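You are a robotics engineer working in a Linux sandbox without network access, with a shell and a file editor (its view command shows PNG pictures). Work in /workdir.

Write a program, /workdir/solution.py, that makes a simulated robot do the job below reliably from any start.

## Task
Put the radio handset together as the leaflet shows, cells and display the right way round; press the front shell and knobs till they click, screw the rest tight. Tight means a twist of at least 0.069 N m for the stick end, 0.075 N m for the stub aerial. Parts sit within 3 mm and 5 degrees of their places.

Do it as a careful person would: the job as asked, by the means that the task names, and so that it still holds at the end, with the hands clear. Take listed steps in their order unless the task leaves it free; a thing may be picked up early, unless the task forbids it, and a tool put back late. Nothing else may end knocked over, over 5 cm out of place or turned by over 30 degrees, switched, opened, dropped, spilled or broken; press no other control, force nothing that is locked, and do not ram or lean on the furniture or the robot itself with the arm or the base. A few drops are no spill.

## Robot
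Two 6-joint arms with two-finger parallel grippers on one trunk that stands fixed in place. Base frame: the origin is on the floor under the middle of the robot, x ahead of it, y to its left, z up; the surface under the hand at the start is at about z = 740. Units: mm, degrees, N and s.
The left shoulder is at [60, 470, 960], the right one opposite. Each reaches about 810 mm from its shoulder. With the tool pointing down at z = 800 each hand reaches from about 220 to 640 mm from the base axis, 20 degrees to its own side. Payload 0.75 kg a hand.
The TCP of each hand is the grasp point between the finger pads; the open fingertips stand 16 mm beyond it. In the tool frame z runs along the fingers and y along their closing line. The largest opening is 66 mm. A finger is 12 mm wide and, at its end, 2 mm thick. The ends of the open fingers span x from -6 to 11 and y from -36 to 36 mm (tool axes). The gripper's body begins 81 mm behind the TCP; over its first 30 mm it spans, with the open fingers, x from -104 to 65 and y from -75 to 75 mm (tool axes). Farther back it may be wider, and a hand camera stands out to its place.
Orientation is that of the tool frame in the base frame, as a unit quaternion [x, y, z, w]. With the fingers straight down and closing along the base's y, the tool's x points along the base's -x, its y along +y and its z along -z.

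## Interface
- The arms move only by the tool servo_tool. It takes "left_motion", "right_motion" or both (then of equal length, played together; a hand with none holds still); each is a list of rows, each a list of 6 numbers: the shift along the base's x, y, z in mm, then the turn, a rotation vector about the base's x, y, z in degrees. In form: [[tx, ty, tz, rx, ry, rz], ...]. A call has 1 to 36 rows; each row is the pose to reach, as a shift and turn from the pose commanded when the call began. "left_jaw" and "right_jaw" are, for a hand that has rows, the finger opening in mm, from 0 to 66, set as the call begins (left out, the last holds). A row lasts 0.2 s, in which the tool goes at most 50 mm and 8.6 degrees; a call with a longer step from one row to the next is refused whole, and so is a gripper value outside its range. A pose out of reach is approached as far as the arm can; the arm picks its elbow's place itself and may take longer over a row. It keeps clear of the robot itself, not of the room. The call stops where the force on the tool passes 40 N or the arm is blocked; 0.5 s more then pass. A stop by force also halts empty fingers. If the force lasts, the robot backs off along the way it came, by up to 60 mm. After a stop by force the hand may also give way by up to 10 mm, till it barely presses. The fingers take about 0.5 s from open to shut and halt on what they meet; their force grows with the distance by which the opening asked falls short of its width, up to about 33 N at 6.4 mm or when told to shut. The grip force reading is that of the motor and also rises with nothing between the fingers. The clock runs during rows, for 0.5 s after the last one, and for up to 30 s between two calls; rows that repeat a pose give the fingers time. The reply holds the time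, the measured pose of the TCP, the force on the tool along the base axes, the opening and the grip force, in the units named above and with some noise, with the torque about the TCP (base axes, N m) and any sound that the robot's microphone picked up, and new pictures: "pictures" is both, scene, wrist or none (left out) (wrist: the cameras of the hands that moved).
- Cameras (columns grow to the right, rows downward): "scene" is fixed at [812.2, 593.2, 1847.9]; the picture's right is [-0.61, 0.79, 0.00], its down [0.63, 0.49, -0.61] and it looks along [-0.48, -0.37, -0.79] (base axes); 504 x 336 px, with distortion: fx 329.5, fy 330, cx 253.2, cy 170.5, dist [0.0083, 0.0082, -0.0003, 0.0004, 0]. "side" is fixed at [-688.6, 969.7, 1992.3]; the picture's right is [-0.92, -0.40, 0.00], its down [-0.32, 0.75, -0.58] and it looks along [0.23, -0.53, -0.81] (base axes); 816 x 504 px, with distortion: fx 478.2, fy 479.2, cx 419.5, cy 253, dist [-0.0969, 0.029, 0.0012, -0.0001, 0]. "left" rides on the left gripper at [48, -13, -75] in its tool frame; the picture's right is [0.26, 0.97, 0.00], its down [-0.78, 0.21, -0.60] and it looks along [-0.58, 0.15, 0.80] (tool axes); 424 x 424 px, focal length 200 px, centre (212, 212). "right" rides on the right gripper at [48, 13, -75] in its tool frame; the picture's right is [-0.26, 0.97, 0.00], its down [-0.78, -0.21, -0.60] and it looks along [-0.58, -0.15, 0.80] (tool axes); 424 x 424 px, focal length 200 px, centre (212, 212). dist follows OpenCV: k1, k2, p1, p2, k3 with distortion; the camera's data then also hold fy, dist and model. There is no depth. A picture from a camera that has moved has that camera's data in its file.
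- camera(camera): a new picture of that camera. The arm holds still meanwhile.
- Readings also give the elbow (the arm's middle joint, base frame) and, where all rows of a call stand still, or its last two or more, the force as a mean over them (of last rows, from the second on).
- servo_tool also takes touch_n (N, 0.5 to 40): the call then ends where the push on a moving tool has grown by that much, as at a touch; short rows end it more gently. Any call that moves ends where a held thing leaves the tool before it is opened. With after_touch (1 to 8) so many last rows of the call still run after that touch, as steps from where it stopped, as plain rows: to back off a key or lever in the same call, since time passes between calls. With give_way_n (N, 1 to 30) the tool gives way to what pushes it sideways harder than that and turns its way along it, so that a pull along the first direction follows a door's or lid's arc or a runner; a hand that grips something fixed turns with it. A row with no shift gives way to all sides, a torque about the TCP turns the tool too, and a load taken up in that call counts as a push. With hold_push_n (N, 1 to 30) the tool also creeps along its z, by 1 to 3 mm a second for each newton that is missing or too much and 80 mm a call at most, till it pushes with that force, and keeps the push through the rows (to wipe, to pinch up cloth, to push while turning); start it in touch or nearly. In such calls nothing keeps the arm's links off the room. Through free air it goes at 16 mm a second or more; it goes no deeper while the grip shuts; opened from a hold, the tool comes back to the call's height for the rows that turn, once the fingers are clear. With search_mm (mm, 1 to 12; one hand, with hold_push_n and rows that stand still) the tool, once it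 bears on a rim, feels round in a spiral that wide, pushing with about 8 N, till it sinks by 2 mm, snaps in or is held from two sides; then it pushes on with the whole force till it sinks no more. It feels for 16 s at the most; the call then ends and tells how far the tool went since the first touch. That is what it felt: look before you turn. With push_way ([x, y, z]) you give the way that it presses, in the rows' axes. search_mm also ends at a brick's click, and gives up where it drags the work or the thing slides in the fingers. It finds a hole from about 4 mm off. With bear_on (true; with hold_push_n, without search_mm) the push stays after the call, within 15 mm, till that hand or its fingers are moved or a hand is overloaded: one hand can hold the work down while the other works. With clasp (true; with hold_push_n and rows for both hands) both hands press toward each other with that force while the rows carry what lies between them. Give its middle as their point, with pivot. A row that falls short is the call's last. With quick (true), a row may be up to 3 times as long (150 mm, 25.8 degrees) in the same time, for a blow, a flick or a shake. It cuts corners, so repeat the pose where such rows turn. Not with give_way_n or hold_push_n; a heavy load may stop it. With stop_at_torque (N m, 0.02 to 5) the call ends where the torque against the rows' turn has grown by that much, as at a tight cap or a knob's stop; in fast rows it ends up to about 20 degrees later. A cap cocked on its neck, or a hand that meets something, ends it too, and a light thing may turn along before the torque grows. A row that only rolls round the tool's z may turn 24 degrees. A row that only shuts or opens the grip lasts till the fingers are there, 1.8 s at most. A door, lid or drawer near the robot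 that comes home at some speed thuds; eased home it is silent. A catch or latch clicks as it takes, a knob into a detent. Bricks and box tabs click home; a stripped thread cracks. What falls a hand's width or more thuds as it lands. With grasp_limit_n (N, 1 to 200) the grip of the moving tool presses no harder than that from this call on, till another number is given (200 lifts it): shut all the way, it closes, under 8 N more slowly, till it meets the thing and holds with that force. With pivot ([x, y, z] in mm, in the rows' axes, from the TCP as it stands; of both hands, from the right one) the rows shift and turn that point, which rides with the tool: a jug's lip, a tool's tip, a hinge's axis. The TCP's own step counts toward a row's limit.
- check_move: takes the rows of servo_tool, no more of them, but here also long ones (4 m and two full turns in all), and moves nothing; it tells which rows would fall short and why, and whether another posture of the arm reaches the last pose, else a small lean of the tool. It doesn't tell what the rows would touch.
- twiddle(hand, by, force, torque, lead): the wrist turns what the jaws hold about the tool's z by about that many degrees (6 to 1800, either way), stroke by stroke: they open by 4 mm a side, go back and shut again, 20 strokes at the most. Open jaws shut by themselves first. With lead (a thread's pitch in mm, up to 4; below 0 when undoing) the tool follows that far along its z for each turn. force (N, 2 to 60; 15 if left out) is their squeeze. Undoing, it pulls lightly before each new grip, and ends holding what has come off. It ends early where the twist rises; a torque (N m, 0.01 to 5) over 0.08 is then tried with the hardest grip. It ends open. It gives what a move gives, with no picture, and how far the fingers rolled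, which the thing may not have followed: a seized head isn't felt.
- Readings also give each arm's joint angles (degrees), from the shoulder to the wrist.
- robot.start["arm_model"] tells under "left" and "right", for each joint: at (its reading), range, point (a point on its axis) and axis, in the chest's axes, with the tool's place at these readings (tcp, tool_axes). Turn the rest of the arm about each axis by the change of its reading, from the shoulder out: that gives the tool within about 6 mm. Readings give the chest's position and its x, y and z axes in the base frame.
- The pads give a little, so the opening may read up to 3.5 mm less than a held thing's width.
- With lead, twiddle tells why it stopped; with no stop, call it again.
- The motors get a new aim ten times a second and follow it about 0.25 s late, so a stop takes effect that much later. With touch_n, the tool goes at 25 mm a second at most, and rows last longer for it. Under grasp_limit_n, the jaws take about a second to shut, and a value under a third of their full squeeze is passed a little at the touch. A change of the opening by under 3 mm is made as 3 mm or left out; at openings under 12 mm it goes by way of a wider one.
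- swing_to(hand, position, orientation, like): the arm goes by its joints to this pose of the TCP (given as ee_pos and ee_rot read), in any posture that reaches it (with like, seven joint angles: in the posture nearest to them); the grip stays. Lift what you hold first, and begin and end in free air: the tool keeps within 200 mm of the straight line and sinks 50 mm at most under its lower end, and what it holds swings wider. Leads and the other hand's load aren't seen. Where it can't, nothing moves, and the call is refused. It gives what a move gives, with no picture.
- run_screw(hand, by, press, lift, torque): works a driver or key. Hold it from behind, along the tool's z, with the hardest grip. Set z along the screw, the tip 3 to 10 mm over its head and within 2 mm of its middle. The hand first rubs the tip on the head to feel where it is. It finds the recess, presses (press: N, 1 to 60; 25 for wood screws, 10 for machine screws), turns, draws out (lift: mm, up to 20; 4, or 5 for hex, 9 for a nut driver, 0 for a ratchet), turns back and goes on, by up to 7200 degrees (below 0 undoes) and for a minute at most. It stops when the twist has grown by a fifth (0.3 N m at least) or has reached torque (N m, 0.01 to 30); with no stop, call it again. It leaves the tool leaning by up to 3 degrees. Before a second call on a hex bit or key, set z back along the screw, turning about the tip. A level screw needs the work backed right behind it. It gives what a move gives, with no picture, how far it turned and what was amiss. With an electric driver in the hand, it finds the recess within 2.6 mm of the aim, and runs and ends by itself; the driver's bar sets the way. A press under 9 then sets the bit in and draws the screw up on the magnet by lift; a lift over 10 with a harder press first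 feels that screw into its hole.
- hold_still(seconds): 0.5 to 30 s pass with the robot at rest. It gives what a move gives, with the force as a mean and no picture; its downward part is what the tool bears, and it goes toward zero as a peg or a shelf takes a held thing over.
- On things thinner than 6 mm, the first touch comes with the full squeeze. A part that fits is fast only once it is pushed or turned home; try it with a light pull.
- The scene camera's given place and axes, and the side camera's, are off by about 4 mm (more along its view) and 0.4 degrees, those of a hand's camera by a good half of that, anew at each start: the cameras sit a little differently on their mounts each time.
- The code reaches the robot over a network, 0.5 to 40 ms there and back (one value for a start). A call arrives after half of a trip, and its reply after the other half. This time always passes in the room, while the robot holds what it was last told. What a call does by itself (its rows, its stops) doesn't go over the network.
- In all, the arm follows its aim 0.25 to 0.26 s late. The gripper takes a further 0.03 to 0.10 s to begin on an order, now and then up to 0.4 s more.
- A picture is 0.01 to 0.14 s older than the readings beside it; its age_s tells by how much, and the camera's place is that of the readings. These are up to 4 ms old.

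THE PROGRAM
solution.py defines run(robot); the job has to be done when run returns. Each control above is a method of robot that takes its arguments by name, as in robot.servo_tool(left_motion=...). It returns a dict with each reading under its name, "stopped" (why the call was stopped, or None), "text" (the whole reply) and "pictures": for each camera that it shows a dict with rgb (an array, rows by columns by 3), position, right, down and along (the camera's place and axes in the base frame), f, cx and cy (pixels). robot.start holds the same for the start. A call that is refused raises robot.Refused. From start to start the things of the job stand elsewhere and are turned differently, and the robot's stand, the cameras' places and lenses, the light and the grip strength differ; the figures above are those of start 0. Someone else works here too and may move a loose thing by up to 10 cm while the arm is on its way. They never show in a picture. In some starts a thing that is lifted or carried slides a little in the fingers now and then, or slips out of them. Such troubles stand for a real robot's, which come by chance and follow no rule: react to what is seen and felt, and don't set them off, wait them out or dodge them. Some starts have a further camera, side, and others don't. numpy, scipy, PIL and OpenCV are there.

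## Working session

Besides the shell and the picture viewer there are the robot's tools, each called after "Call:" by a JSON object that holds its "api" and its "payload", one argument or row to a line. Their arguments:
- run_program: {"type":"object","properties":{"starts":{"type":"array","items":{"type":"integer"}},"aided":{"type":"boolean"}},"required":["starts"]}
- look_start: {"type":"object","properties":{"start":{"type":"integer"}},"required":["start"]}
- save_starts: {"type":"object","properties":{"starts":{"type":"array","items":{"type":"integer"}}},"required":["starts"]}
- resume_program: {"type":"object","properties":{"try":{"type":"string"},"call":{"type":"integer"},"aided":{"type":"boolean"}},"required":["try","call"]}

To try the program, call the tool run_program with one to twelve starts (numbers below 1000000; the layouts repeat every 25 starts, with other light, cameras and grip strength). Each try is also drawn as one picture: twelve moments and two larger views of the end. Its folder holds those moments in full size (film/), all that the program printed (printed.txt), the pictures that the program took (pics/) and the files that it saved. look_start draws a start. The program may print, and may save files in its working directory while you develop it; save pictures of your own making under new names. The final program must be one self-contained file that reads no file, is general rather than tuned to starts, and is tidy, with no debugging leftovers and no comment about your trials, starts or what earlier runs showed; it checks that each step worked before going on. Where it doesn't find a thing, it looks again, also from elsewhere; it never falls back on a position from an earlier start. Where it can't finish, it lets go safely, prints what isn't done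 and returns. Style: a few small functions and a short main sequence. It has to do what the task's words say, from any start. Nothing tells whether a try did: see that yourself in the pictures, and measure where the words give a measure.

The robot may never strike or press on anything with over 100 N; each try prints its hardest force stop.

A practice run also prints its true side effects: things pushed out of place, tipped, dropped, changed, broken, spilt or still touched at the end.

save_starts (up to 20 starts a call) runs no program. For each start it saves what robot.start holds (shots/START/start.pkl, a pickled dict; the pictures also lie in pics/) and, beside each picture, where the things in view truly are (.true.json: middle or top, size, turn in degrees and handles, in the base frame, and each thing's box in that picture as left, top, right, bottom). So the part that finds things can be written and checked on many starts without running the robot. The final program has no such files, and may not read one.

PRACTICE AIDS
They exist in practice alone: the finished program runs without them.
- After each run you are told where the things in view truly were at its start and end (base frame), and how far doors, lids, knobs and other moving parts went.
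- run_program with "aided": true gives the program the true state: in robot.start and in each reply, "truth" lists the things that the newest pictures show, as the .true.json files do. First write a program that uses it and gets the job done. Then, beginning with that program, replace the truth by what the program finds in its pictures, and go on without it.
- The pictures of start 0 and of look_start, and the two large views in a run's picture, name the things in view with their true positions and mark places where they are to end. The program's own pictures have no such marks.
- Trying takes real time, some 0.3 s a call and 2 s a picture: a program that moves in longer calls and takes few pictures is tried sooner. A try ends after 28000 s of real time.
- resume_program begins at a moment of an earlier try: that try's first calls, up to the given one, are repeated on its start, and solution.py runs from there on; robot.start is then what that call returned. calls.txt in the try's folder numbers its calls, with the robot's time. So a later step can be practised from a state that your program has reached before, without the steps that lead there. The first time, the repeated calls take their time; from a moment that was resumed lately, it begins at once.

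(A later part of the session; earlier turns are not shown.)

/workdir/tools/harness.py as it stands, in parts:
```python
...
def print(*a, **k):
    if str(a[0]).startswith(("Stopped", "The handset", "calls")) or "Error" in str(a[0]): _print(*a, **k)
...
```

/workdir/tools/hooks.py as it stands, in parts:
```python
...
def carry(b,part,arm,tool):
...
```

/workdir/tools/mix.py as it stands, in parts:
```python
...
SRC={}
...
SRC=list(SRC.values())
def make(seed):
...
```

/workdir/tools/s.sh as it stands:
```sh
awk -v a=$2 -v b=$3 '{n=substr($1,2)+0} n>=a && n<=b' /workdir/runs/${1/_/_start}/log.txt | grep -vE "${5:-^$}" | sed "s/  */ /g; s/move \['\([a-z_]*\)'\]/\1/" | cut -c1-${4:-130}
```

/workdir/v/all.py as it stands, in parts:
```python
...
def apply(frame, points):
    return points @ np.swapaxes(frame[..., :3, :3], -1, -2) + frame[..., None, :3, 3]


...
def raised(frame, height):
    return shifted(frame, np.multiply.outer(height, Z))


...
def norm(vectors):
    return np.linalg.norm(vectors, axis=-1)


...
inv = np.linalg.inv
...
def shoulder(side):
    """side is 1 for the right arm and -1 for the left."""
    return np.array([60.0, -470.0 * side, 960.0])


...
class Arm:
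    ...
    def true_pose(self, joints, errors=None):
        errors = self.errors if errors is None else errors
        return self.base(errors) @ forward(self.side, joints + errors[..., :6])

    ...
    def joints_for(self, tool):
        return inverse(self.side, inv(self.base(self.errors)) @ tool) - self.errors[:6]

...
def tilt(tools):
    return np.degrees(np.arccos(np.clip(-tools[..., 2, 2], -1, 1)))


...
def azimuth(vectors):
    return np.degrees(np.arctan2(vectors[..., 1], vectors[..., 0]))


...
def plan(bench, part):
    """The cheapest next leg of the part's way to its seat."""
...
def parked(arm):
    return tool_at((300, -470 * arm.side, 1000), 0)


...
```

Call:
{"api": "run_program", "payload": {
  "starts": [533,540,541,542,543,544,545,546],
  "aided": true
}}

```text
start 533: the program ran to its end; ended at 218 s after 110 calls; force stops 0; side effects: none; picture: runs/044_start533/film.png
truly, at the start (base frame, mm): handset cell middle [339.0, 192.0, 763.0], turned -12.0 degrees; handset cell middle [315.0, 28.0, 763.0], turned -166.0 degrees; radio module middle [529.0, -349.0, 763.0], turned 90.0 degrees; display unit middle [285.0, -54.0, 760.0], turned -21.0 degrees; toggle switch middle [591.0, -435.0, 778.0], turned -174.0 degrees; toggle switch middle [356.0, -193.0, 778.0], turned -107.0 degrees; toggle switch middle [287.0, -258.0, 764.0], turned -76.0 degrees; toggle switch middle [396.0, -397.0, 778.0], turned -27.0 degrees; potentiometer middle [422.0, -494.0, 760.0], turned 94.0 degrees; stick gimbal middle [626.0, -204.0, 775.0], turned 130.0 degrees; potentiometer middle [530.0, -481.0, 760.0], turned -72.0 degrees; stick gimbal middle [631.0, 35.0, 773.0], turned 13.0 degrees; trim knob middle [369.0, -354.0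, 761.0], turned 55.0 degrees; stick end middle [362.0, -56.0, 761.0], turned -171.0 degrees; trim knob middle [361.0, -444.0, 761.0], turned 75.0 degrees; stick end middle [400.0, 23.0, 761.0], turned -137.0 degrees
truly, at the end (base frame, mm): handset cell middle [339.0, 192.0, 763.0], turned -12.0 degrees; handset cell middle [315.0, 28.0, 763.0], turned -166.0 degrees; radio module middle [529.0, -349.0, 763.0], turned 90.0 degrees; display unit middle [284.0, -54.0, 760.0], turned -21.0 degrees; toggle switch middle [591.0, -435.0, 778.0], turned -174.0 degrees; toggle switch middle [356.0, -193.0, 778.0], turned -107.0 degrees; toggle switch middle [287.0, -258.0, 764.0], turned -76.0 degrees; toggle switch middle [396.0, -397.0, 778.0], turned -27.0 degrees; potentiometer middle [422.0, -494.0, 760.0], turned 94.0 degrees; stick gimbal middle [626.0, -204.0, 775.0], turned 130.0 degrees; potentiometer middle [530.0, -481.0, 760.0], turned -72.0 degrees; stick gimbal middle [631.0, 35.0, 773.0], turned 13.0 degrees; trim knob middle [369.0, -354.0, 761.0], turned 55.0 degrees; stick end middle [363.0, -55.0, 761.0], turned 9.0 degrees; trim knob middle [361.0, -444.0, 761.0], turned 75.0 degrees; stick end middle [401.0, 24.0, 761.0], turned 43.0 degrees
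calls 110 real 450s cpu 80s

start 540: the program ran to its end; ended at 289 s after 138 calls; force stops 0; side effects: none; picture: runs/044_start540/film.png
truly, at the start (base frame, mm): handset cell middle [467.0, 281.0, 749.0], turned -18.0 degrees; handset cell middle [376.0, 103.0, 763.0], turned 103.0 degrees; radio module middle [468.0, -406.0, 758.0], turned 127.0 degrees; display unit middle [395.0, 15.0, 767.0], turned -63.0 degrees; toggle switch middle [571.0, -185.0, 778.0], turned -113.0 degrees; toggle switch middle [325.0, -231.0, 764.0], turned -34.0 degrees; toggle switch middle [608.0, -428.0, 764.0], turned 106.0 degrees; toggle switch middle [399.0, -422.0, 764.0], turned -84.0 degrees; potentiometer middle [387.0, -50.0, 774.0], turned -22.0 degrees; stick gimbal middle [681.0, -337.0, 773.0], turned 174.0 degrees; potentiometer middle [334.0, -187.0, 747.0], turned -4.0 degrees; stick gimbal middle [606.0, -267.0, 779.0], turned -2.0 degrees; trim knob middle [420.0, -304.0, 761.0], turned -122.0 degrees; stick end middle [499.0, -241.0, 761.0], turned 43.0 degrees; trim knob middle [410.0, -356.0, 761.0], turned -90.0 degrees; stick end middle [477.0, -329.0, 761.0], turned -63.0 degrees
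truly, at the end (base frame, mm): handset cell middle [467.0, 281.0, 749.0], turned -18.0 degrees; handset cell middle [332.0, 96.0, 749.0], turned 83.0 degrees; radio module middle [468.0, -406.0, 758.0], turned 127.0 degrees; display unit middle [394.0, 15.0, 767.0], turned -63.0 degrees; toggle switch middle [571.0, -184.0, 778.0], turned -113.0 degrees; toggle switch middle [325.0, -231.0, 764.0], turned -34.0 degrees; toggle switch middle [608.0, -428.0, 764.0], turned 106.0 degrees; toggle switch middle [399.0, -422.0, 764.0], turned -84.0 degrees; potentiometer middle [386.0, -49.0, 774.0], turned -22.0 degrees; stick gimbal middle [682.0, -337.0, 772.0], turned 174.0 degrees; potentiometer middle [334.0, -187.0, 747.0], turned -4.0 degrees; stick gimbal middle [606.0, -266.0, 779.0], turned -2.0 degrees; trim knob middle [420.0, -303.0, 761.0], turned -122.0 degrees; stick end middle [498.0, -240.0, 761.0], turned 43.0 degrees; trim knob middle [410.0, -355.0, 761.0], turned -90.0 degrees; stick end middle [477.0, -329.0, 761.0], turned -63.0 degrees
calls 138 real 548s cpu 104s

start 541: the program ran to its end; ended at 183 s after 100 calls; force stops 0; side effects: hs back tipped; hs back on the floor; hs cell1 on the floor; hs back is still touched; picture: runs/044_start541/film.png
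truly, at the start (base frame, mm): handset cell middle [430.0, 232.0, 749.0], turned -176.0 degrees; handset cell middle [338.0, 104.0, 749.0], turned 101.0 degrees; radio module middle [537.0, -275.0, 763.0], turned -66.0 degrees; display unit middle [347.0, -293.0, 762.0], turned 7.0 degrees; toggle switch middle [391.0, -192.0, 778.0], turned 150.0 degrees; toggle switch middle [410.0, -116.0, 778.0], turned -128.0 degrees; toggle switch middle [419.0, -460.0, 764.0], turned 106.0 degrees; toggle switch middle [363.0, -238.0, 778.0], turned 10.0 degrees; potentiometer middle [562.0, -234.0, 774.0], turned 10.0 degrees; stick gimbal middle [707.0, -417.0, 765.0], turned 102.0 degrees; potentiometer middle [514.0, -483.0, 760.0], turned -31.0 degrees; stick gimbal middle [674.0, -160.0, 775.0], turned -19.0 degrees; trim knob middle [410.0, -312.0, 761.0], turned 32.0 degrees; stick end middle [422.0, 9.0, 761.0], turned 10.0 degrees; trim knob middle [424.0, -373.0, 761.0], turned -123.0 degrees; stick end middle [345.0, -402.0, 747.0], turned -106.0 degrees
truly, at the end (base frame, mm): handset cell middle [430.0, 232.0, 749.0], turned -176.0 degrees; handset cell middle [294.0, 114.0, 9.0], turned 156.0 degrees; radio module middle [537.0, -275.0, 763.0], turned -66.0 degrees; display unit middle [346.0, -294.0, 762.0], turned 6.0 degrees; toggle switch middle [391.0, -192.0, 778.0], turned 151.0 degrees; toggle switch middle [410.0, -116.0, 778.0], turned -128.0 degrees; toggle switch middle [419.0, -460.0, 764.0], turned 106.0 degrees; toggle switch middle [363.0, -238.0, 778.0], turned 10.0 degrees; potentiometer middle [562.0, -234.0, 774.0], turned 10.0 degrees; stick gimbal middle [707.0, -417.0, 765.0], turned 102.0 degrees; potentiometer middle [514.0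, -483.0, 760.0], turned -31.0 degrees; stick gimbal middle [674.0, -160.0, 775.0], turned -19.0 degrees; trim knob middle [410.0, -312.0, 761.0], turned 32.0 degrees; stick end middle [379.0, 1.0, 761.0], turned 10.0 degrees; trim knob middle [424.0, -373.0, 761.0], turned -123.0 degrees; stick end middle [345.0, -402.0, 747.0], turned -106.0 degrees
calls 100 real 384s cpu 65s

start 542: the program ran to its end; ended at 223 s after 114 calls; force stops 0; side effects: none; picture: runs/044_start542/film.png
truly, at the start (base frame, mm): handset cell middle [391.0, 444.0, 749.0], turned 12.0 degrees; handset cell middle [365.0, 253.0, 763.0], turned 90.0 degrees; radio module middle [291.0, -73.0, 756.0], turned -51.0 degrees; display unit middle [477.0, -90.0, 767.0], turned 145.0 degrees; toggle switch middle [441.0, -270.0, 764.0], turned -160.0 degrees; toggle switch middle [518.0, -179.0, 778.0], turned -100.0 degrees; toggle switch middle [321.0, -32.0, 778.0], turned -13.0 degrees; toggle switch middle [355.0, 149.0, 778.0], turned -159.0 degrees; potentiometer middle [278.0, 118.0, 760.0], turned 167.0 degrees; stick gimbal middle [630.0, -159.0, 773.0], turned -7.0 degrees; potentiometer middle [292.0, -134.0, 760.0], turned -123.0 degrees; stick gimbal middle [626.0, 54.0, 774.0], turned -170.0 degrees; trim knob middle [359.0, -171.0, 761.0], turned -123.0 degrees; stick end middle [272.0, 347.0, 747.0], turned -154.0 degrees; trim knob middle [366.0, -296.0, 747.0], turned 61.0 degrees; stick end middle [298.0, 274.0, 747.0], turned 78.0 degrees
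truly, at the end (base frame, mm): handset cell middle [391.0, 444.0, 749.0], turned 12.0 degrees; handset cell middle [365.0, 253.0, 763.0], turned 90.0 degrees; radio module middle [291.0, -73.0, 756.0], turned -51.0 degrees; display unit middle [477.0, -90.0, 767.0], turned 145.0 degrees; toggle switch middle [441.0, -270.0, 764.0], turned -160.0 degrees; toggle switch middle [518.0, -179.0, 778.0], turned -100.0 degrees; toggle switch middle [321.0, -32.0, 778.0], turned -13.0 degrees; toggle switch middle [355.0, 149.0, 778.0], turned -159.0 degrees; potentiometer middle [278.0, 118.0, 760.0], turned 167.0 degrees; stick gimbal middle [630.0, -159.0, 773.0], turned -7.0 degrees; potentiometer middle [292.0, -134.0, 760.0], turned -123.0 degrees; stick gimbal middle [626.0, 54.0, 774.0], turned -171.0 degrees; trim knob middle [359.0, -171.0, 761.0], turned -123.0 degrees; stick end middle [272.0, 347.0, 747.0], turned -154.0 degrees; trim knob middle [366.0, -296.0, 747.0], turned 61.0 degrees; stick end middle [298.0, 274.0, 747.0], turned 78.0 degrees
calls 114 real 462s cpu 79s

start 543: the program ran to its end; ended at 222 s after 115 calls; force stops 0; side effects: none; picture: runs/044_start543/film.png
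truly, at the start (base frame, mm): handset cell middle [378.0, 296.0, 763.0], turned 163.0 degrees; handset cell middle [379.0, 226.0, 763.0], turned -72.0 degrees; radio module middle [530.0, -307.0, 757.0], turned -82.0 degrees; display unit middle [438.0, -104.0, 767.0], turned -99.0 degrees; toggle switch middle [582.0, -144.0, 778.0], turned -39.0 degrees; toggle switch middle [325.0, -151.0, 764.0], turned -81.0 degrees; toggle switch middle [325.0, -59.0, 764.0], turned -46.0 degrees; toggle switch middle [479.0, -198.0, 778.0], turned -62.0 degrees; potentiometer middle [338.0, 14.0, 760.0], turned 92.0 degrees; stick gimbal middle [658.0, -188.0, 779.0], turned 135.0 degrees; potentiometer middle [553.0, -347.0, 760.0], turned -55.0 degrees; stick gimbal middle [656.0, -67.0, 779.0], turned -4.0 degrees; trim knob middle [402.0, -248.0, 761.0], turned 34.0 degrees; stick end middle [333.0, 158.0, 747.0], turned -140.0 degrees; stick end middle [325.0, 206.0, 747.0], turned -142.0 degrees; handset front shell middle [547.0, 282.0, 773.0], turned 60.0 degrees
truly, at the end (base frame, mm): handset cell middle [378.0, 296.0, 763.0], turned 163.0 degrees; handset cell middle [379.0, 226.0, 763.0], turned -72.0 degrees; radio module middle [531.0, -308.0, 757.0], turned -83.0 degrees; display unit middle [438.0, -104.0, 767.0], turned -99.0 degrees; toggle switch middle [582.0, -144.0, 778.0], turned -39.0 degrees; toggle switch middle [325.0, -151.0, 764.0], turned -81.0 degrees; toggle switch middle [325.0, -59.0, 764.0], turned -46.0 degrees; toggle switch middle [479.0, -198.0, 778.0], turned -62.0 degrees; potentiometer middle [338.0, 14.0, 760.0], turned 92.0 degrees; stick gimbal middle [658.0, -188.0, 779.0], turned 135.0 degrees; potentiometer middle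 [553.0, -347.0, 760.0], turned -55.0 degrees; stick gimbal middle [656.0, -67.0, 779.0], turned -4.0 degrees; trim knob middle [402.0, -248.0, 761.0], turned 34.0 degrees; stick end middle [333.0, 158.0, 747.0], turned -140.0 degrees; trim knob middle [395.0, -333.0, 747.0], turned -108.0 degrees; stick end middle [325.0, 206.0, 747.0], turned -142.0 degrees
calls 115 real 487s cpu 100s

start 544: the program ran to its end; ended at 230 s after 112 calls; force stops 0; side effects: none; picture: runs/044_start544/film.png
truly, at the start (base frame, mm): handset cell middle [460.0, 185.0, 763.0], turned 176.0 degrees; handset cell middle [390.0, 87.0, 749.0], turned 75.0 degrees; radio module middle [633.0, -476.0, 752.0], turned 140.0 degrees; display unit middle [595.0, -275.0, 767.0], turned 90.0 degrees; toggle switch middle [399.0, -64.0, 764.0], turned 56.0 degrees; toggle switch middle [431.0, -217.0, 778.0], turned -145.0 degrees; toggle switch middle [386.0, -290.0, 764.0], turned -111.0 degrees; toggle switch middle [694.0, -473.0, 764.0], turned 13.0 degrees; potentiometer middle [509.0, -311.0, 774.0], turned 176.0 degrees; stick gimbal middle [676.0, -394.0, 779.0], turned 106.0 degrees; potentiometer middle [545.0, -267.0, 774.0], turned 162.0 degrees; stick gimbal middle [687.0, -301.0, 779.0], turned 11.0 degrees; trim knob middle [460.0, -359.0, 761.0], turned -90.0 degrees; stick end middle [504.0, 140.0, 761.0], turned 58.0 degrees; trim knob middle [427.0, -465.0, 748.0], turned 4.0 degrees; stick end middle [434.0, -3.0, 761.0], turned 13.0 degrees
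truly, at the end (base frame, mm): handset cell middle [460.0, 185.0, 763.0], turned 176.0 degrees; handset cell middle [390.0, 87.0, 749.0], turned 75.0 degrees; radio module middle [633.0, -476.0, 752.0], turned 140.0 degrees; display unit middle [595.0, -275.0, 767.0], turned 90.0 degrees; toggle switch middle [399.0, -64.0, 764.0], turned 56.0 degrees; toggle switch middle [431.0, -217.0, 778.0], turned -145.0 degrees; toggle switch middle [386.0, -290.0, 764.0], turned -111.0 degrees; toggle switch middle [694.0, -473.0, 764.0], turned 13.0 degrees; potentiometer middle [509.0, -311.0, 774.0], turned 176.0 degrees; stick gimbal middle [676.0, -394.0, 779.0], turned 106.0 degrees; potentiometer middle [545.0, -267.0, 774.0], turned 162.0 degrees; stick gimbal middle [687.0, -301.0, 779.0], turned 11.0 degrees; trim knob middle [460.0, -359.0, 761.0], turned -90.0 degrees; stick end middle [504.0, 140.0, 761.0], turned 58.0 degrees; trim knob middle [427.0, -465.0, 748.0], turned 4.0 degrees; stick end middle [434.0, -3.0, 761.0], turned 13.0 degrees
calls 112 real 453s cpu 73s

start 545: the program ran to its end; ended at 295 s after 140 calls; force stops 0; side effects: none; picture: runs/044_start545/film.png
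truly, at the start (base frame, mm): handset cell middle [444.0, 372.0, 749.0], turned 170.0 degrees; handset cell middle [392.0, 237.0, 763.0], turned 65.0 degrees; radio module middle [650.0, -317.0, 749.0], turned -118.0 degrees; display unit middle [411.0, 68.0, 767.0], turned 89.0 degrees; toggle switch middle [339.0, -261.0, 764.0], turned 5.0 degrees; toggle switch middle [334.0, -60.0, 764.0], turned 134.0 degrees; toggle switch middle [325.0, -168.0, 764.0], turned -169.0 degrees; toggle switch middle [577.0, -339.0, 764.0], turned 75.0 degrees; potentiometer middle [376.0, -231.0, 774.0], turned 162.0 degrees; stick gimbal middle [643.0, -254.0, 779.0], turned -179.0 degrees; potentiometer middle [441.0, -140.0, 774.0], turned 116.0 degrees; stick gimbal middle [682.0, 66.0, 772.0], turned 6.0 degrees; trim knob middle [402.0, -156.0, 761.0], turned -141.0 degrees; stick end middle [408.0, -38.0, 761.0], turned -95.0 degrees; trim knob middle [404.0, -277.0, 761.0], turned 150.0 degrees; stick end middle [406.0, -118.0, 761.0], turned -125.0 degrees
truly, at the end (base frame, mm): handset cell middle [444.0, 372.0, 749.0], turned 170.0 degrees; handset cell middle [385.0, 240.0, 763.0], turned 64.0 degrees; radio module middle [650.0, -317.0, 749.0], turned -118.0 degrees; display unit middle [411.0, 69.0, 767.0], turned 89.0 degrees; toggle switch middle [339.0, -261.0, 764.0], turned 5.0 degrees; toggle switch middle [334.0, -60.0, 764.0], turned 134.0 degrees; toggle switch middle [325.0, -168.0, 764.0], turned -169.0 degrees; toggle switch middle [577.0, -339.0, 764.0], turned 75.0 degrees; potentiometer middle [376.0, -231.0, 774.0], turned 162.0 degrees; stick gimbal middle [643.0, -254.0, 779.0], turned -179.0 degrees; potentiometer middle [441.0, -140.0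, 774.0], turned 116.0 degrees; stick gimbal middle [682.0, 65.0, 772.0], turned 6.0 degrees; trim knob middle [402.0, -156.0, 761.0], turned -141.0 degrees; stick end middle [409.0, -38.0, 761.0], turned -95.0 degrees; trim knob middle [404.0, -277.0, 761.0], turned 149.0 degrees; stick end middle [407.0, -118.0, 761.0], turned -125.0 degrees
calls 140 real 547s cpu 104s

start 546: the program ran to its end; ended at 236 s after 114 calls; force stops 0; side effects: none; picture: runs/044_start546/film.png
truly, at the start (base frame, mm): handset cell middle [324.0, 331.0, 749.0], turned -23.0 degrees; handset cell middle [330.0, 130.0, 763.0], turned 119.0 degrees; radio module middle [325.0, -54.0, 763.0], turned 13.0 degrees; display unit middle [448.0, 100.0, 767.0], turned -1.0 degrees; toggle switch middle [380.0, -175.0, 778.0], turned 159.0 degrees; toggle switch middle [481.0, -223.0, 778.0], turned -76.0 degrees; toggle switch middle [335.0, -343.0, 778.0], turned -40.0 degrees; toggle switch middle [273.0, -241.0, 764.0], turned -99.0 degrees; potentiometer middle [456.0, -335.0, 774.0], turned -137.0 degrees; stick gimbal middle [625.0, -265.0, 775.0], turned 50.0 degrees; potentiometer middle [501.0, -264.0, 774.0], turned 93.0 degrees; stick gimbal middle [636.0, -32.0, 772.0], turned 8.0 degrees; trim knob middle [369.0, -269.0, 761.0], turned 38.0 degrees; stick end middle [321.0, -110.0, 761.0], turned -29.0 degrees; trim knob middle [374.0, -316.0, 761.0], turned -59.0 degrees; stick end middle [319.0, -167.0, 761.0], turned 24.0 degrees
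truly, at the end (base frame, mm): handset cell middle [324.0, 331.0, 749.0], turned -23.0 degrees; handset cell middle [330.0, 130.0, 763.0], turned 119.0 degrees; radio module middle [325.0, -54.0, 763.0], turned 13.0 degrees; display unit middle [448.0, 100.0, 767.0], turned -1.0 degrees; toggle switch middle [380.0, -175.0, 778.0], turned 159.0 degrees; toggle switch middle [481.0, -223.0, 778.0], turned -76.0 degrees; toggle switch middle [335.0, -343.0, 778.0], turned -40.0 degrees; toggle switch middle [273.0, -241.0, 764.0], turned -99.0 degrees; potentiometer middle [456.0, -335.0, 774.0], turned -137.0 degrees; stick gimbal middle [625.0, -265.0, 775.0], turned 50.0 degrees; potentiometer middle [501.0, -264.0, 774.0], turned 93.0 degrees; stick gimbal middle [636.0, -32.0, 772.0], turned 7.0 degrees; trim knob middle [369.0, -269.0, 761.0], turned 38.0 degrees; stick end middle [322.0, -111.0, 761.0], turned -29.0 degrees; trim knob middle [374.0, -316.0, 761.0], turned -59.0 degrees; stick end middle [320.0, -167.0, 761.0], turned 24.0 degrees
calls 114 real 475s cpu 99s
```

```bash
cd /workdir && for s in 533 540 541 542 543 544 545 546; do echo "-- $s"; bash tools/s.sh 044_$s 0 200 150 "move|straddle|lift|let_go|put_down \[|== part|END|stock"; done; bash tools/s.sh 044_541 60 200 150
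```

```text
-- 533
[60] plan left cost 3.3 final True w 3.0 open 13.0 tilt 10/10 from [ 453.8 -120.4 754. ] tilt 0 to [413.8 369.6 740. ] tilt 0
[70] DROP [515.7 250.5 865.6]
[86] SHELL [506.4 164.1 782.1] tilt 10 q 0.89
[86] plan left cost 1.3 final True w 3.0 open 13.0 tilt 10/0 from [506.4 164.1 782.1] tilt 10 to [413.8 369.6 740. ] tilt 0
[110] SHELL [414.4 370.3 740. ] tilt 0 q 0.87
-- 540
[60] plan left cost 4.0 final True w 3.0 open 13.0 tilt 10/10 from [514.6 -71.8 754. ] tilt 0 to [474.6 418.2 740. ] tilt 0
[70] DROP [486.4 142.4 875.5]
[87] SHELL [409.3 92.2 775.5] tilt 5 q 0.81
[87] plan left cost 1.9 final True w 3.0 open 13.0 tilt 5/0 from [409.3 92.2 775.5] tilt 5 to [474.6 418.2 740. ] tilt 0
[97] DROP [476.5 204.1 847.9]
[114] SHELL [380.9 204.5 755.8] tilt 4 q 0.81
[114] plan left cost 2.4 final True w 3.0 open 13.0 tilt 4/0 from [380.9 204.5 755.8] tilt 4 to [474.6 418.2 740. ] tilt 0
[138] SHELL [475. 418. 740.] tilt 0 q 0.80
-- 541
[60] plan left cost 6.6 final True w 3.0 open 13.0 tilt 25/25 from [ 515.6 -120.5 754. ] tilt 0 to [475.6 369.5 740. ] tilt 0
[73] DROP [467. 130.7 945.6]
[74] SOUND heard thud, thud
[90] MISHAP recover/seek_handset/find_shell the shell is not in sight
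[100] SHELL [563. 62.5 747.9] tilt 13 q 0.46
-- 542
[60] plan left cost 2.3 final True w 3.0 open 13.0 tilt 5/5 from [459.9 81.5 754. ] tilt 0 to [409.9 591.5 740. ] tilt 0
[73] DROP [503.2 515.2 848.5]
[89] SHELL [493.4 436.3 764.1] tilt 16 q 0.84
[89] plan left cost 2.2 final True w 3.0 open 13.0 tilt 16/0 from [493.4 436.3 764.1] tilt 16 to [409.9 591.5 740. ] tilt 0
[114] SHELL [409.3 590.6 740. ] tilt 0 q 0.82
-- 543
[60] plan left cost 2.2 final True w 3.0 open 13.0 tilt 5/5 from [513. 34.7 754. ] tilt 0 to [433. 524.7 740. ] tilt 0
[73] DROP [508. 242.2 858.4]
[89] SHELL [581.9 205.6 777.3] tilt 13 q 0.79
[89] plan left cost 1.9 final True w 3.0 open 13.0 tilt 13/0 from [581.9 205.6 777.3] tilt 13 to [433. 524.7 740. ] tilt 0
[115] SHELL [433.8 525.9 740. ] tilt 0 q 0.78
-- 544
[60] plan left cost 13.6 final True w 3.0 open 13.0 tilt 45/45 from [ 562.4 -120.3 754. ] tilt 0 to [512.4 359.7 740. ] tilt 0
[71] DROP [497.6 226.3 917.3]
[72] SOUND heard thud
[88] SHELL [542.4 292.3 740. ] tilt 0 q 0.81
[88] plan left cost 4.8 final True w 3.0 open 13.0 tilt 0/0 from [542.4 292.3 740. ] tilt 0 to [472.4 369.7 740. ] tilt 0
[112] SHELL [473. 368.4 740. ] tilt 0 q 0.81
-- 545
[60] plan left cost 6.1 final True w 3.0 open 9.0 tilt 5/5 from [506.4 33.2 754. ] tilt 0 to [466.4 523.2 740. ] tilt 0
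[74] DROP [544.8 303.3 852.1]
[91] SHELL [487.8 245.8 780.5] tilt 9 q 0.88
[91] plan left cost 1.7 final True w 3.0 open 13.0 tilt 9/0 from [487.8 245.8 780.5] tilt 9 to [466.4 523.2 740. ] tilt 0
[100] DROP [543.1 388.7 868. ]
[117] SHELL [452.2 412. 760.2] tilt 13 q 0.87
[117] plan left cost 2.3 final True w 3.0 open 13.0 tilt 8/5 from [452.2 412. 760.2] tilt 13 to [466.4 523.2 740. ] tilt 0
[140] SHELL [466. 522.1 740. ] tilt 0 q 0.86
-- 546
[60] plan left cost 3.0 final True w 3.0 open 13.0 tilt 0/0 from [458.3 -20.1 754. ] tilt 0 to [418.3 479.9 740. ] tilt 0
[71] DROP [428.2 75.4 851.8]
[87] SHELL [501.3 64.8 771.4] tilt 12 q 0.79
[87] plan left cost 2.7 final True w 3.0 open 13.0 tilt 12/0 from [501.3 64.8 771.4] tilt 12 to [398.3 499.9 740. ] tilt 0
[114] SHELL [398.2 500.1 740. ] tilt 0 q 0.78
[60] stock [ 515.6 -120.5 754. ] []
[60] == part 0 back shell real 138s cpu 22s
[60] plan left cost 6.6 final True w 3.0 open 13.0 tilt 25/25 from [ 515.6 -120.5 754. ] tilt 0 to [475.6 369.5 740. ] tilt 0
[62] track [ 515.6 -119.6 753.7] tilt 0 moved [-0.1 0.9 -0.3 0.2 -0.3 -0. ] q 0.91 
[64] straddle [-0.5 1.5 0.1 0.1 0. -0.1] F [1.4, -1.7, 2.2] w 12.6
[65] straddle [-1.5 0.4 -0.3 -0. 0.1 0.1] F [-3.8, 4.0, 1.8] w 12.6
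[66] straddle [-1.4 0.4 -1.2 0.1 0.2 -0. ] F [-6.4, 6.3, -0.2] w 12.8
[67] straddle [-1.2 0.2 -1.7 0.2 0.1 -0.2] F [-1.0, 0.1, 3.3] w 12.8
[68] straddle [ 1.4 -0.1 4.6 -0.3 -0.4 -0.1] F [6.2, -7.3, -2.5] w 12.6
[69] straddle [ 0.5 1.1 0.4 0.1 -0. -0.2] F [-6.1, 5.9, 1.6] w 12.6
[71] lift [ 0.5 -0.4 -0.4 0. -0.1 0.1] F [3.6, -4.6, -3.8] w 2.1
[72] lift [-0.5 2.5 -4.2 0.6 0.5 0.1] F [2.1, -3.8, -3.4] w 2.3
[73] DROP [467. 130.7 945.6]
[74] SOUND heard thud, thud
[75] MISHAP move_on/put_down dropped on purpose
[75] == part 0 back shell real 201s cpu 26s
[78] let_go [-0.1 -0.4 5.1 -0.3 -0.3 0.1] F [0.2, -0.2, -2.8] w 8.0
[79] let_go [-0.4 -0.8 5.3 -0.3 -0.4 -0. ] F [-0.6, -0.5, -2.8] w 8.0
[90] MISHAP recover/seek_handset/find_shell the shell is not in sight
[90] == part 0 back shell real 275s cpu 45s
[100] SHELL [563. 62.5 747.9] tilt 13 q 0.46
[100] == part 13 front shell real 384s cpu 65s
[100] END
```

View /workdir/runs/044_start541/film.png

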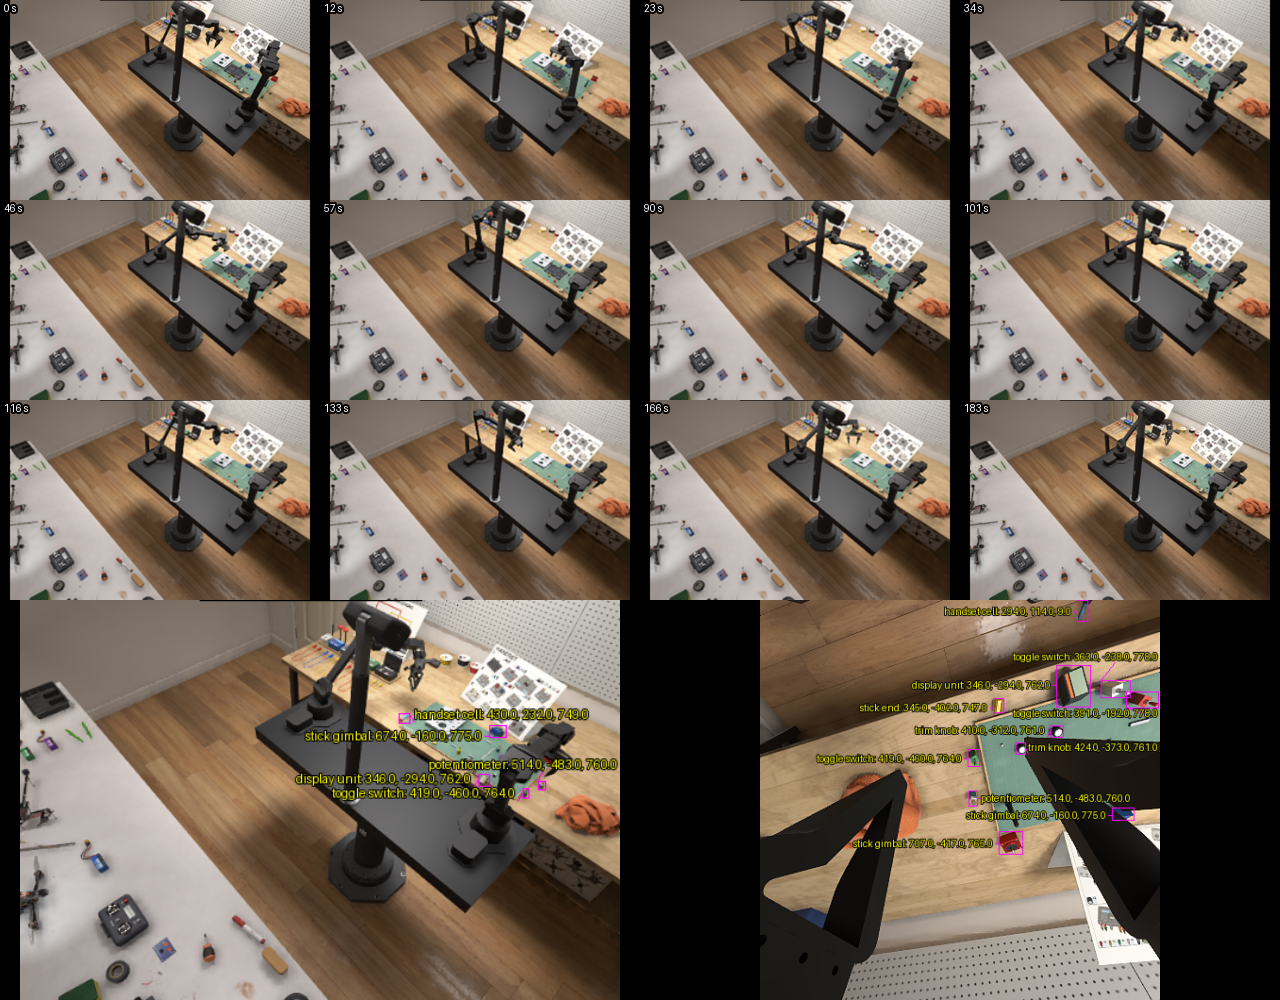

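```bash
cd /workdir && cat > tools/tip.py <<'E'
from mix import *
def real(i):
    d,st=SRC[i]; b=make(i)
    for p,x in zip([b.shell]+b.parts,st['parts']): p.frame=x['frame']
    return b
def one(i):
    b=real(i); t=time.time(); L=plan(b,b.shell); t=time.time()-t; a=L.arm; a.held=inv(L.grip); a.opening=3
    a.joints=a.joints_for(raised(b.shell.frame@L.grip,20)); b.right.joints=b.right.joints_for(parked(b.right)); P=[]
    a.follow=lambda path,**k:P.append(path); carry(b,b.shell,a,raised(L.target@L.grip,15))
    F=a.true_pose(P[0])@a.held; tl=np.degrees(np.arccos(F[:,2,2].clip(-1,1)))
    seats=apply(L.target,np.array([p.seat[:3,3] for p in b.parts])); r=norm((seats-shoulder(-1))[:,:2])
    return f'{i} mat {b.mat[:2,3].round()} cost {L.cost:.1f} grip {tilt(b.shell.frame@L.grip):.0f} site {L.target[:2,3].round()} yaw {azimuth(L.target[:3,0]):.0f} radii {r.min():.0f}-{r.max():.0f} tip {tl.max():.0f} centre z {F[:,2,3].max():.0f} nearest edge {F[:,0,3].min()-b.mat[0,3]+200:.0f} {t:.1f}s'
if __name__=='__main__':
    import multiprocessing as mp
    with mp.Pool(2) as P:
        for s in P.imap(one,range(25)): print(s,flush=True)
E
cd tools && python tip.py
```

```text
multiprocessing.pool.RemoteTraceback: 
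"""
Traceback (most recent call last):
  File "/workdir/tools/tip.py", line 9, in one
    a.follow=lambda path,**k:P.append(path); carry(b,b.shell,a,raised(L.target@L.grip,15))
                                             ~~~~~^^^^^^^^^^^^^^^^^^^^^^^^^^^^^^^^^^^^^^^^
  File "/workdir/v/all.py", line 1658, in carry
    travel(bench, arm, tool, Relief(bench, part), load_points(part, arm.held))
    ~~~~~~^^^^^^^^^^^^^^^^^^^^^^^^^^^^^^^^^^^^^^^^^^^^^^^^^^^^^^^^^^^^^^^^^^^^
  File "/workdir/v/all.py", line 1337, in travel
    if abs(arm.other.tool[1, 3]) < 380:
           ^^^^^^^^^
AttributeError: 'Arm' object has no attribute 'other'
"""

The above exception was the direct cause of the following exception:

Traceback (most recent call last):
  File "/workdir/tools/tip.py", line 16, in <module>
    for s in P.imap(one,range(25)): print(s,flush=True)
             ~~~~~~^^^^^^^^^^^^^^^
AttributeError: 'Arm' object has no attribute 'other'
```

```bash
cd /workdir/tools && sed -i 's/a.opening=3$/a.opening=3; a.other=b.right/' tip.py && python tip.py
```

```text
0 mat [558.  29.] cost 4.1 grip 0 site [468. 529.] yaw 0 radii 366-498 tip 0 centre z 846 nearest edge 110 1.6s
1 mat [459.  78.] cost 3.4 grip 5 site [409. 608.] yaw -90 radii 288-466 tip 5 centre z 829 nearest edge 150 2.4s
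2 mat [509.  31.] cost 2.7 grip 5 site [449. 541.] yaw -90 radii 315-482 tip 4 centre z 832 nearest edge 140 1.6s
3 mat [509.  28.] cost 2.5 grip 5 site [449. 518.] yaw -75 radii 332-474 tip 3 centre z 885 nearest edge 140 1.9s
4 mat [ 512. -121.] cost 6.6 grip 25 site [482. 359.] yaw 120 radii 346-479 tip 11 centre z 865 nearest edge 170 0.9s
5 mat [458. -20.] cost 1.7 grip 5 site [418. 470.] yaw -90 radii 289-440 tip 4 centre z 835 nearest edge 160 1.6s
6 mat [ 454. -120.] cost 3.3 grip 10 site [414. 370.] yaw -90 radii 320-455 tip 7 centre z 845 nearest edge 160 1.1s
7 mat [563. -69.] cost 8.6 grip 25 site [503. 431.] yaw 105 radii 358-502 tip 9 centre z 859 nearest edge 140 0.8s
8 mat [514. -70.] cost 4.3 grip 10 site [474. 430.] yaw 105 radii 329-473 tip 18 centre z 853 nearest edge 92 1.2s
9 mat [508. -70.] cost 4.0 grip 10 site [468. 430.] yaw 105 radii 323-467 tip 18 centre z 854 nearest edge 93 1.1s
10 mat [ 562. -120.] cost 13.6 grip 45 site [512. 360.] yaw 105 radii 375-511 tip 23 centre z 905 nearest edge 150 0.6s
11 mat [506.  33.] cost 6.1 grip 5 site [466. 523.] yaw 180 radii 325-456 tip 7 centre z 833 nearest edge 160 1.5s
12 mat [461.  29.] cost 2.4 grip 5 site [401. 529.] yaw -75 radii 284-427 tip 4 centre z 853 nearest edge 140 2.0s
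13 mat [466. -20.] cost 2.1 grip 5 site [416. 490.] yaw -90 radii 284-440 tip 4 centre z 835 nearest edge 150 1.8s
14 mat [515. -72.] cost 4.0 grip 10 site [475. 418.] yaw 105 radii 330-473 tip 18 centre z 853 nearest edge 87 1.3s
15 mat [ 516. -120.] cost 6.6 grip 25 site [476. 370.] yaw 105 radii 337-474 tip 42 centre z 924 nearest edge 84 0.8s
16 mat [460.  81.] cost 2.3 grip 5 site [410. 591.] yaw -90 radii 284-461 tip 4 centre z 830 nearest edge 150 2.3s
17 mat [513.  35.] cost 2.2 grip 5 site [433. 525.] yaw 0 radii 330-462 tip 0 centre z 837 nearest edge 120 1.8s
18 mat [458. -20.] cost 3.0 grip 0 site [418. 480.] yaw 90 radii 281-437 tip 0 centre z 836 nearest edge 160 1.8s
19 mat [464. -18.] cost 2.3 grip 5 site [444. 492.] yaw -90 radii 311-468 tip 4 centre z 854 nearest edge 180 1.7s
20 mat [457. -18.] cost 2.1 grip 5 site [427. 482.] yaw -90 radii 296-450 tip 4 centre z 834 nearest edge 170 1.9s
21 mat [565.  80.] cost 3.6 grip 5 site [515. 550.] yaw 180 radii 378-509 tip 7 centre z 832 nearest edge 147 1.9s
22 mat [507.  79.] cost 2.0 grip 5 site [467. 559.] yaw 180 radii 334-464 tip 7 centre z 832 nearest edge 158 2.1s
23 mat [461. -20.] cost 2.4 grip 5 site [411. 490.] yaw -90 radii 279-435 tip 4 centre z 835 nearest edge 150 1.7s
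24 mat [511.  27.] cost 2.4 grip 0 site [471. 507.] yaw 120 radii 324-464 tip 0 centre z 839 nearest edge 160 1.9s
```

```bash
cd /workdir && ls && wc -l src/*.py && cat tools/tip.py && cp -r src v/src044
```

```text
pics
runs
shots
solution.py
src
start0
tools
v
  202 src/a_geometry.py
  152 src/b_models.py
  157 src/c_vision.py
   40 src/d_calibration.py
  195 src/e_arm.py
  228 src/f_finding.py
  154 src/g_bench.py
  187 src/h_planning.py
  263 src/i_watching.py
  324 src/j_handling.py
 1902 total
from mix import *
def real(i):
    d,st=SRC[i]; b=make(i)
    for p,x in zip([b.shell]+b.parts,st['parts']): p.frame=x['frame']
    return b
def one(i):
    b=real(i); t=time.time(); L=plan(b,b.shell); t=time.time()-t; a=L.arm; a.held=inv(L.grip); a.opening=3; a.other=b.right
    a.joints=a.joints_for(raised(b.shell.frame@L.grip,20)); b.right.joints=b.right.joints_for(parked(b.right)); P=[]
    a.follow=lambda path,**k:P.append(path); carry(b,b.shell,a,raised(L.target@L.grip,15))
    F=a.true_pose(P[0])@a.held; tl=np.degrees(np.arccos(F[:,2,2].clip(-1,1)))
    seats=apply(L.target,np.array([p.seat[:3,3] for p in b.parts])); r=norm((seats-shoulder(-1))[:,:2])
    return f'{i} mat {b.mat[:2,3].round()} cost {L.cost:.1f} grip {tilt(b.shell.frame@L.grip):.0f} site {L.target[:2,3].round()} yaw {azimuth(L.target[:3,0]):.0f} radii {r.min():.0f}-{r.max():.0f} tip {tl.max():.0f} centre z {F[:,2,3].max():.0f} nearest edge {F[:,0,3].min()-b.mat[0,3]+200:.0f} {t:.1f}s'
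if __name__=='__main__':
    import multiprocessing as mp
    with mp.Pool(2) as P:
        for s in P.imap(one,range(25)): print(s,flush=True)
```

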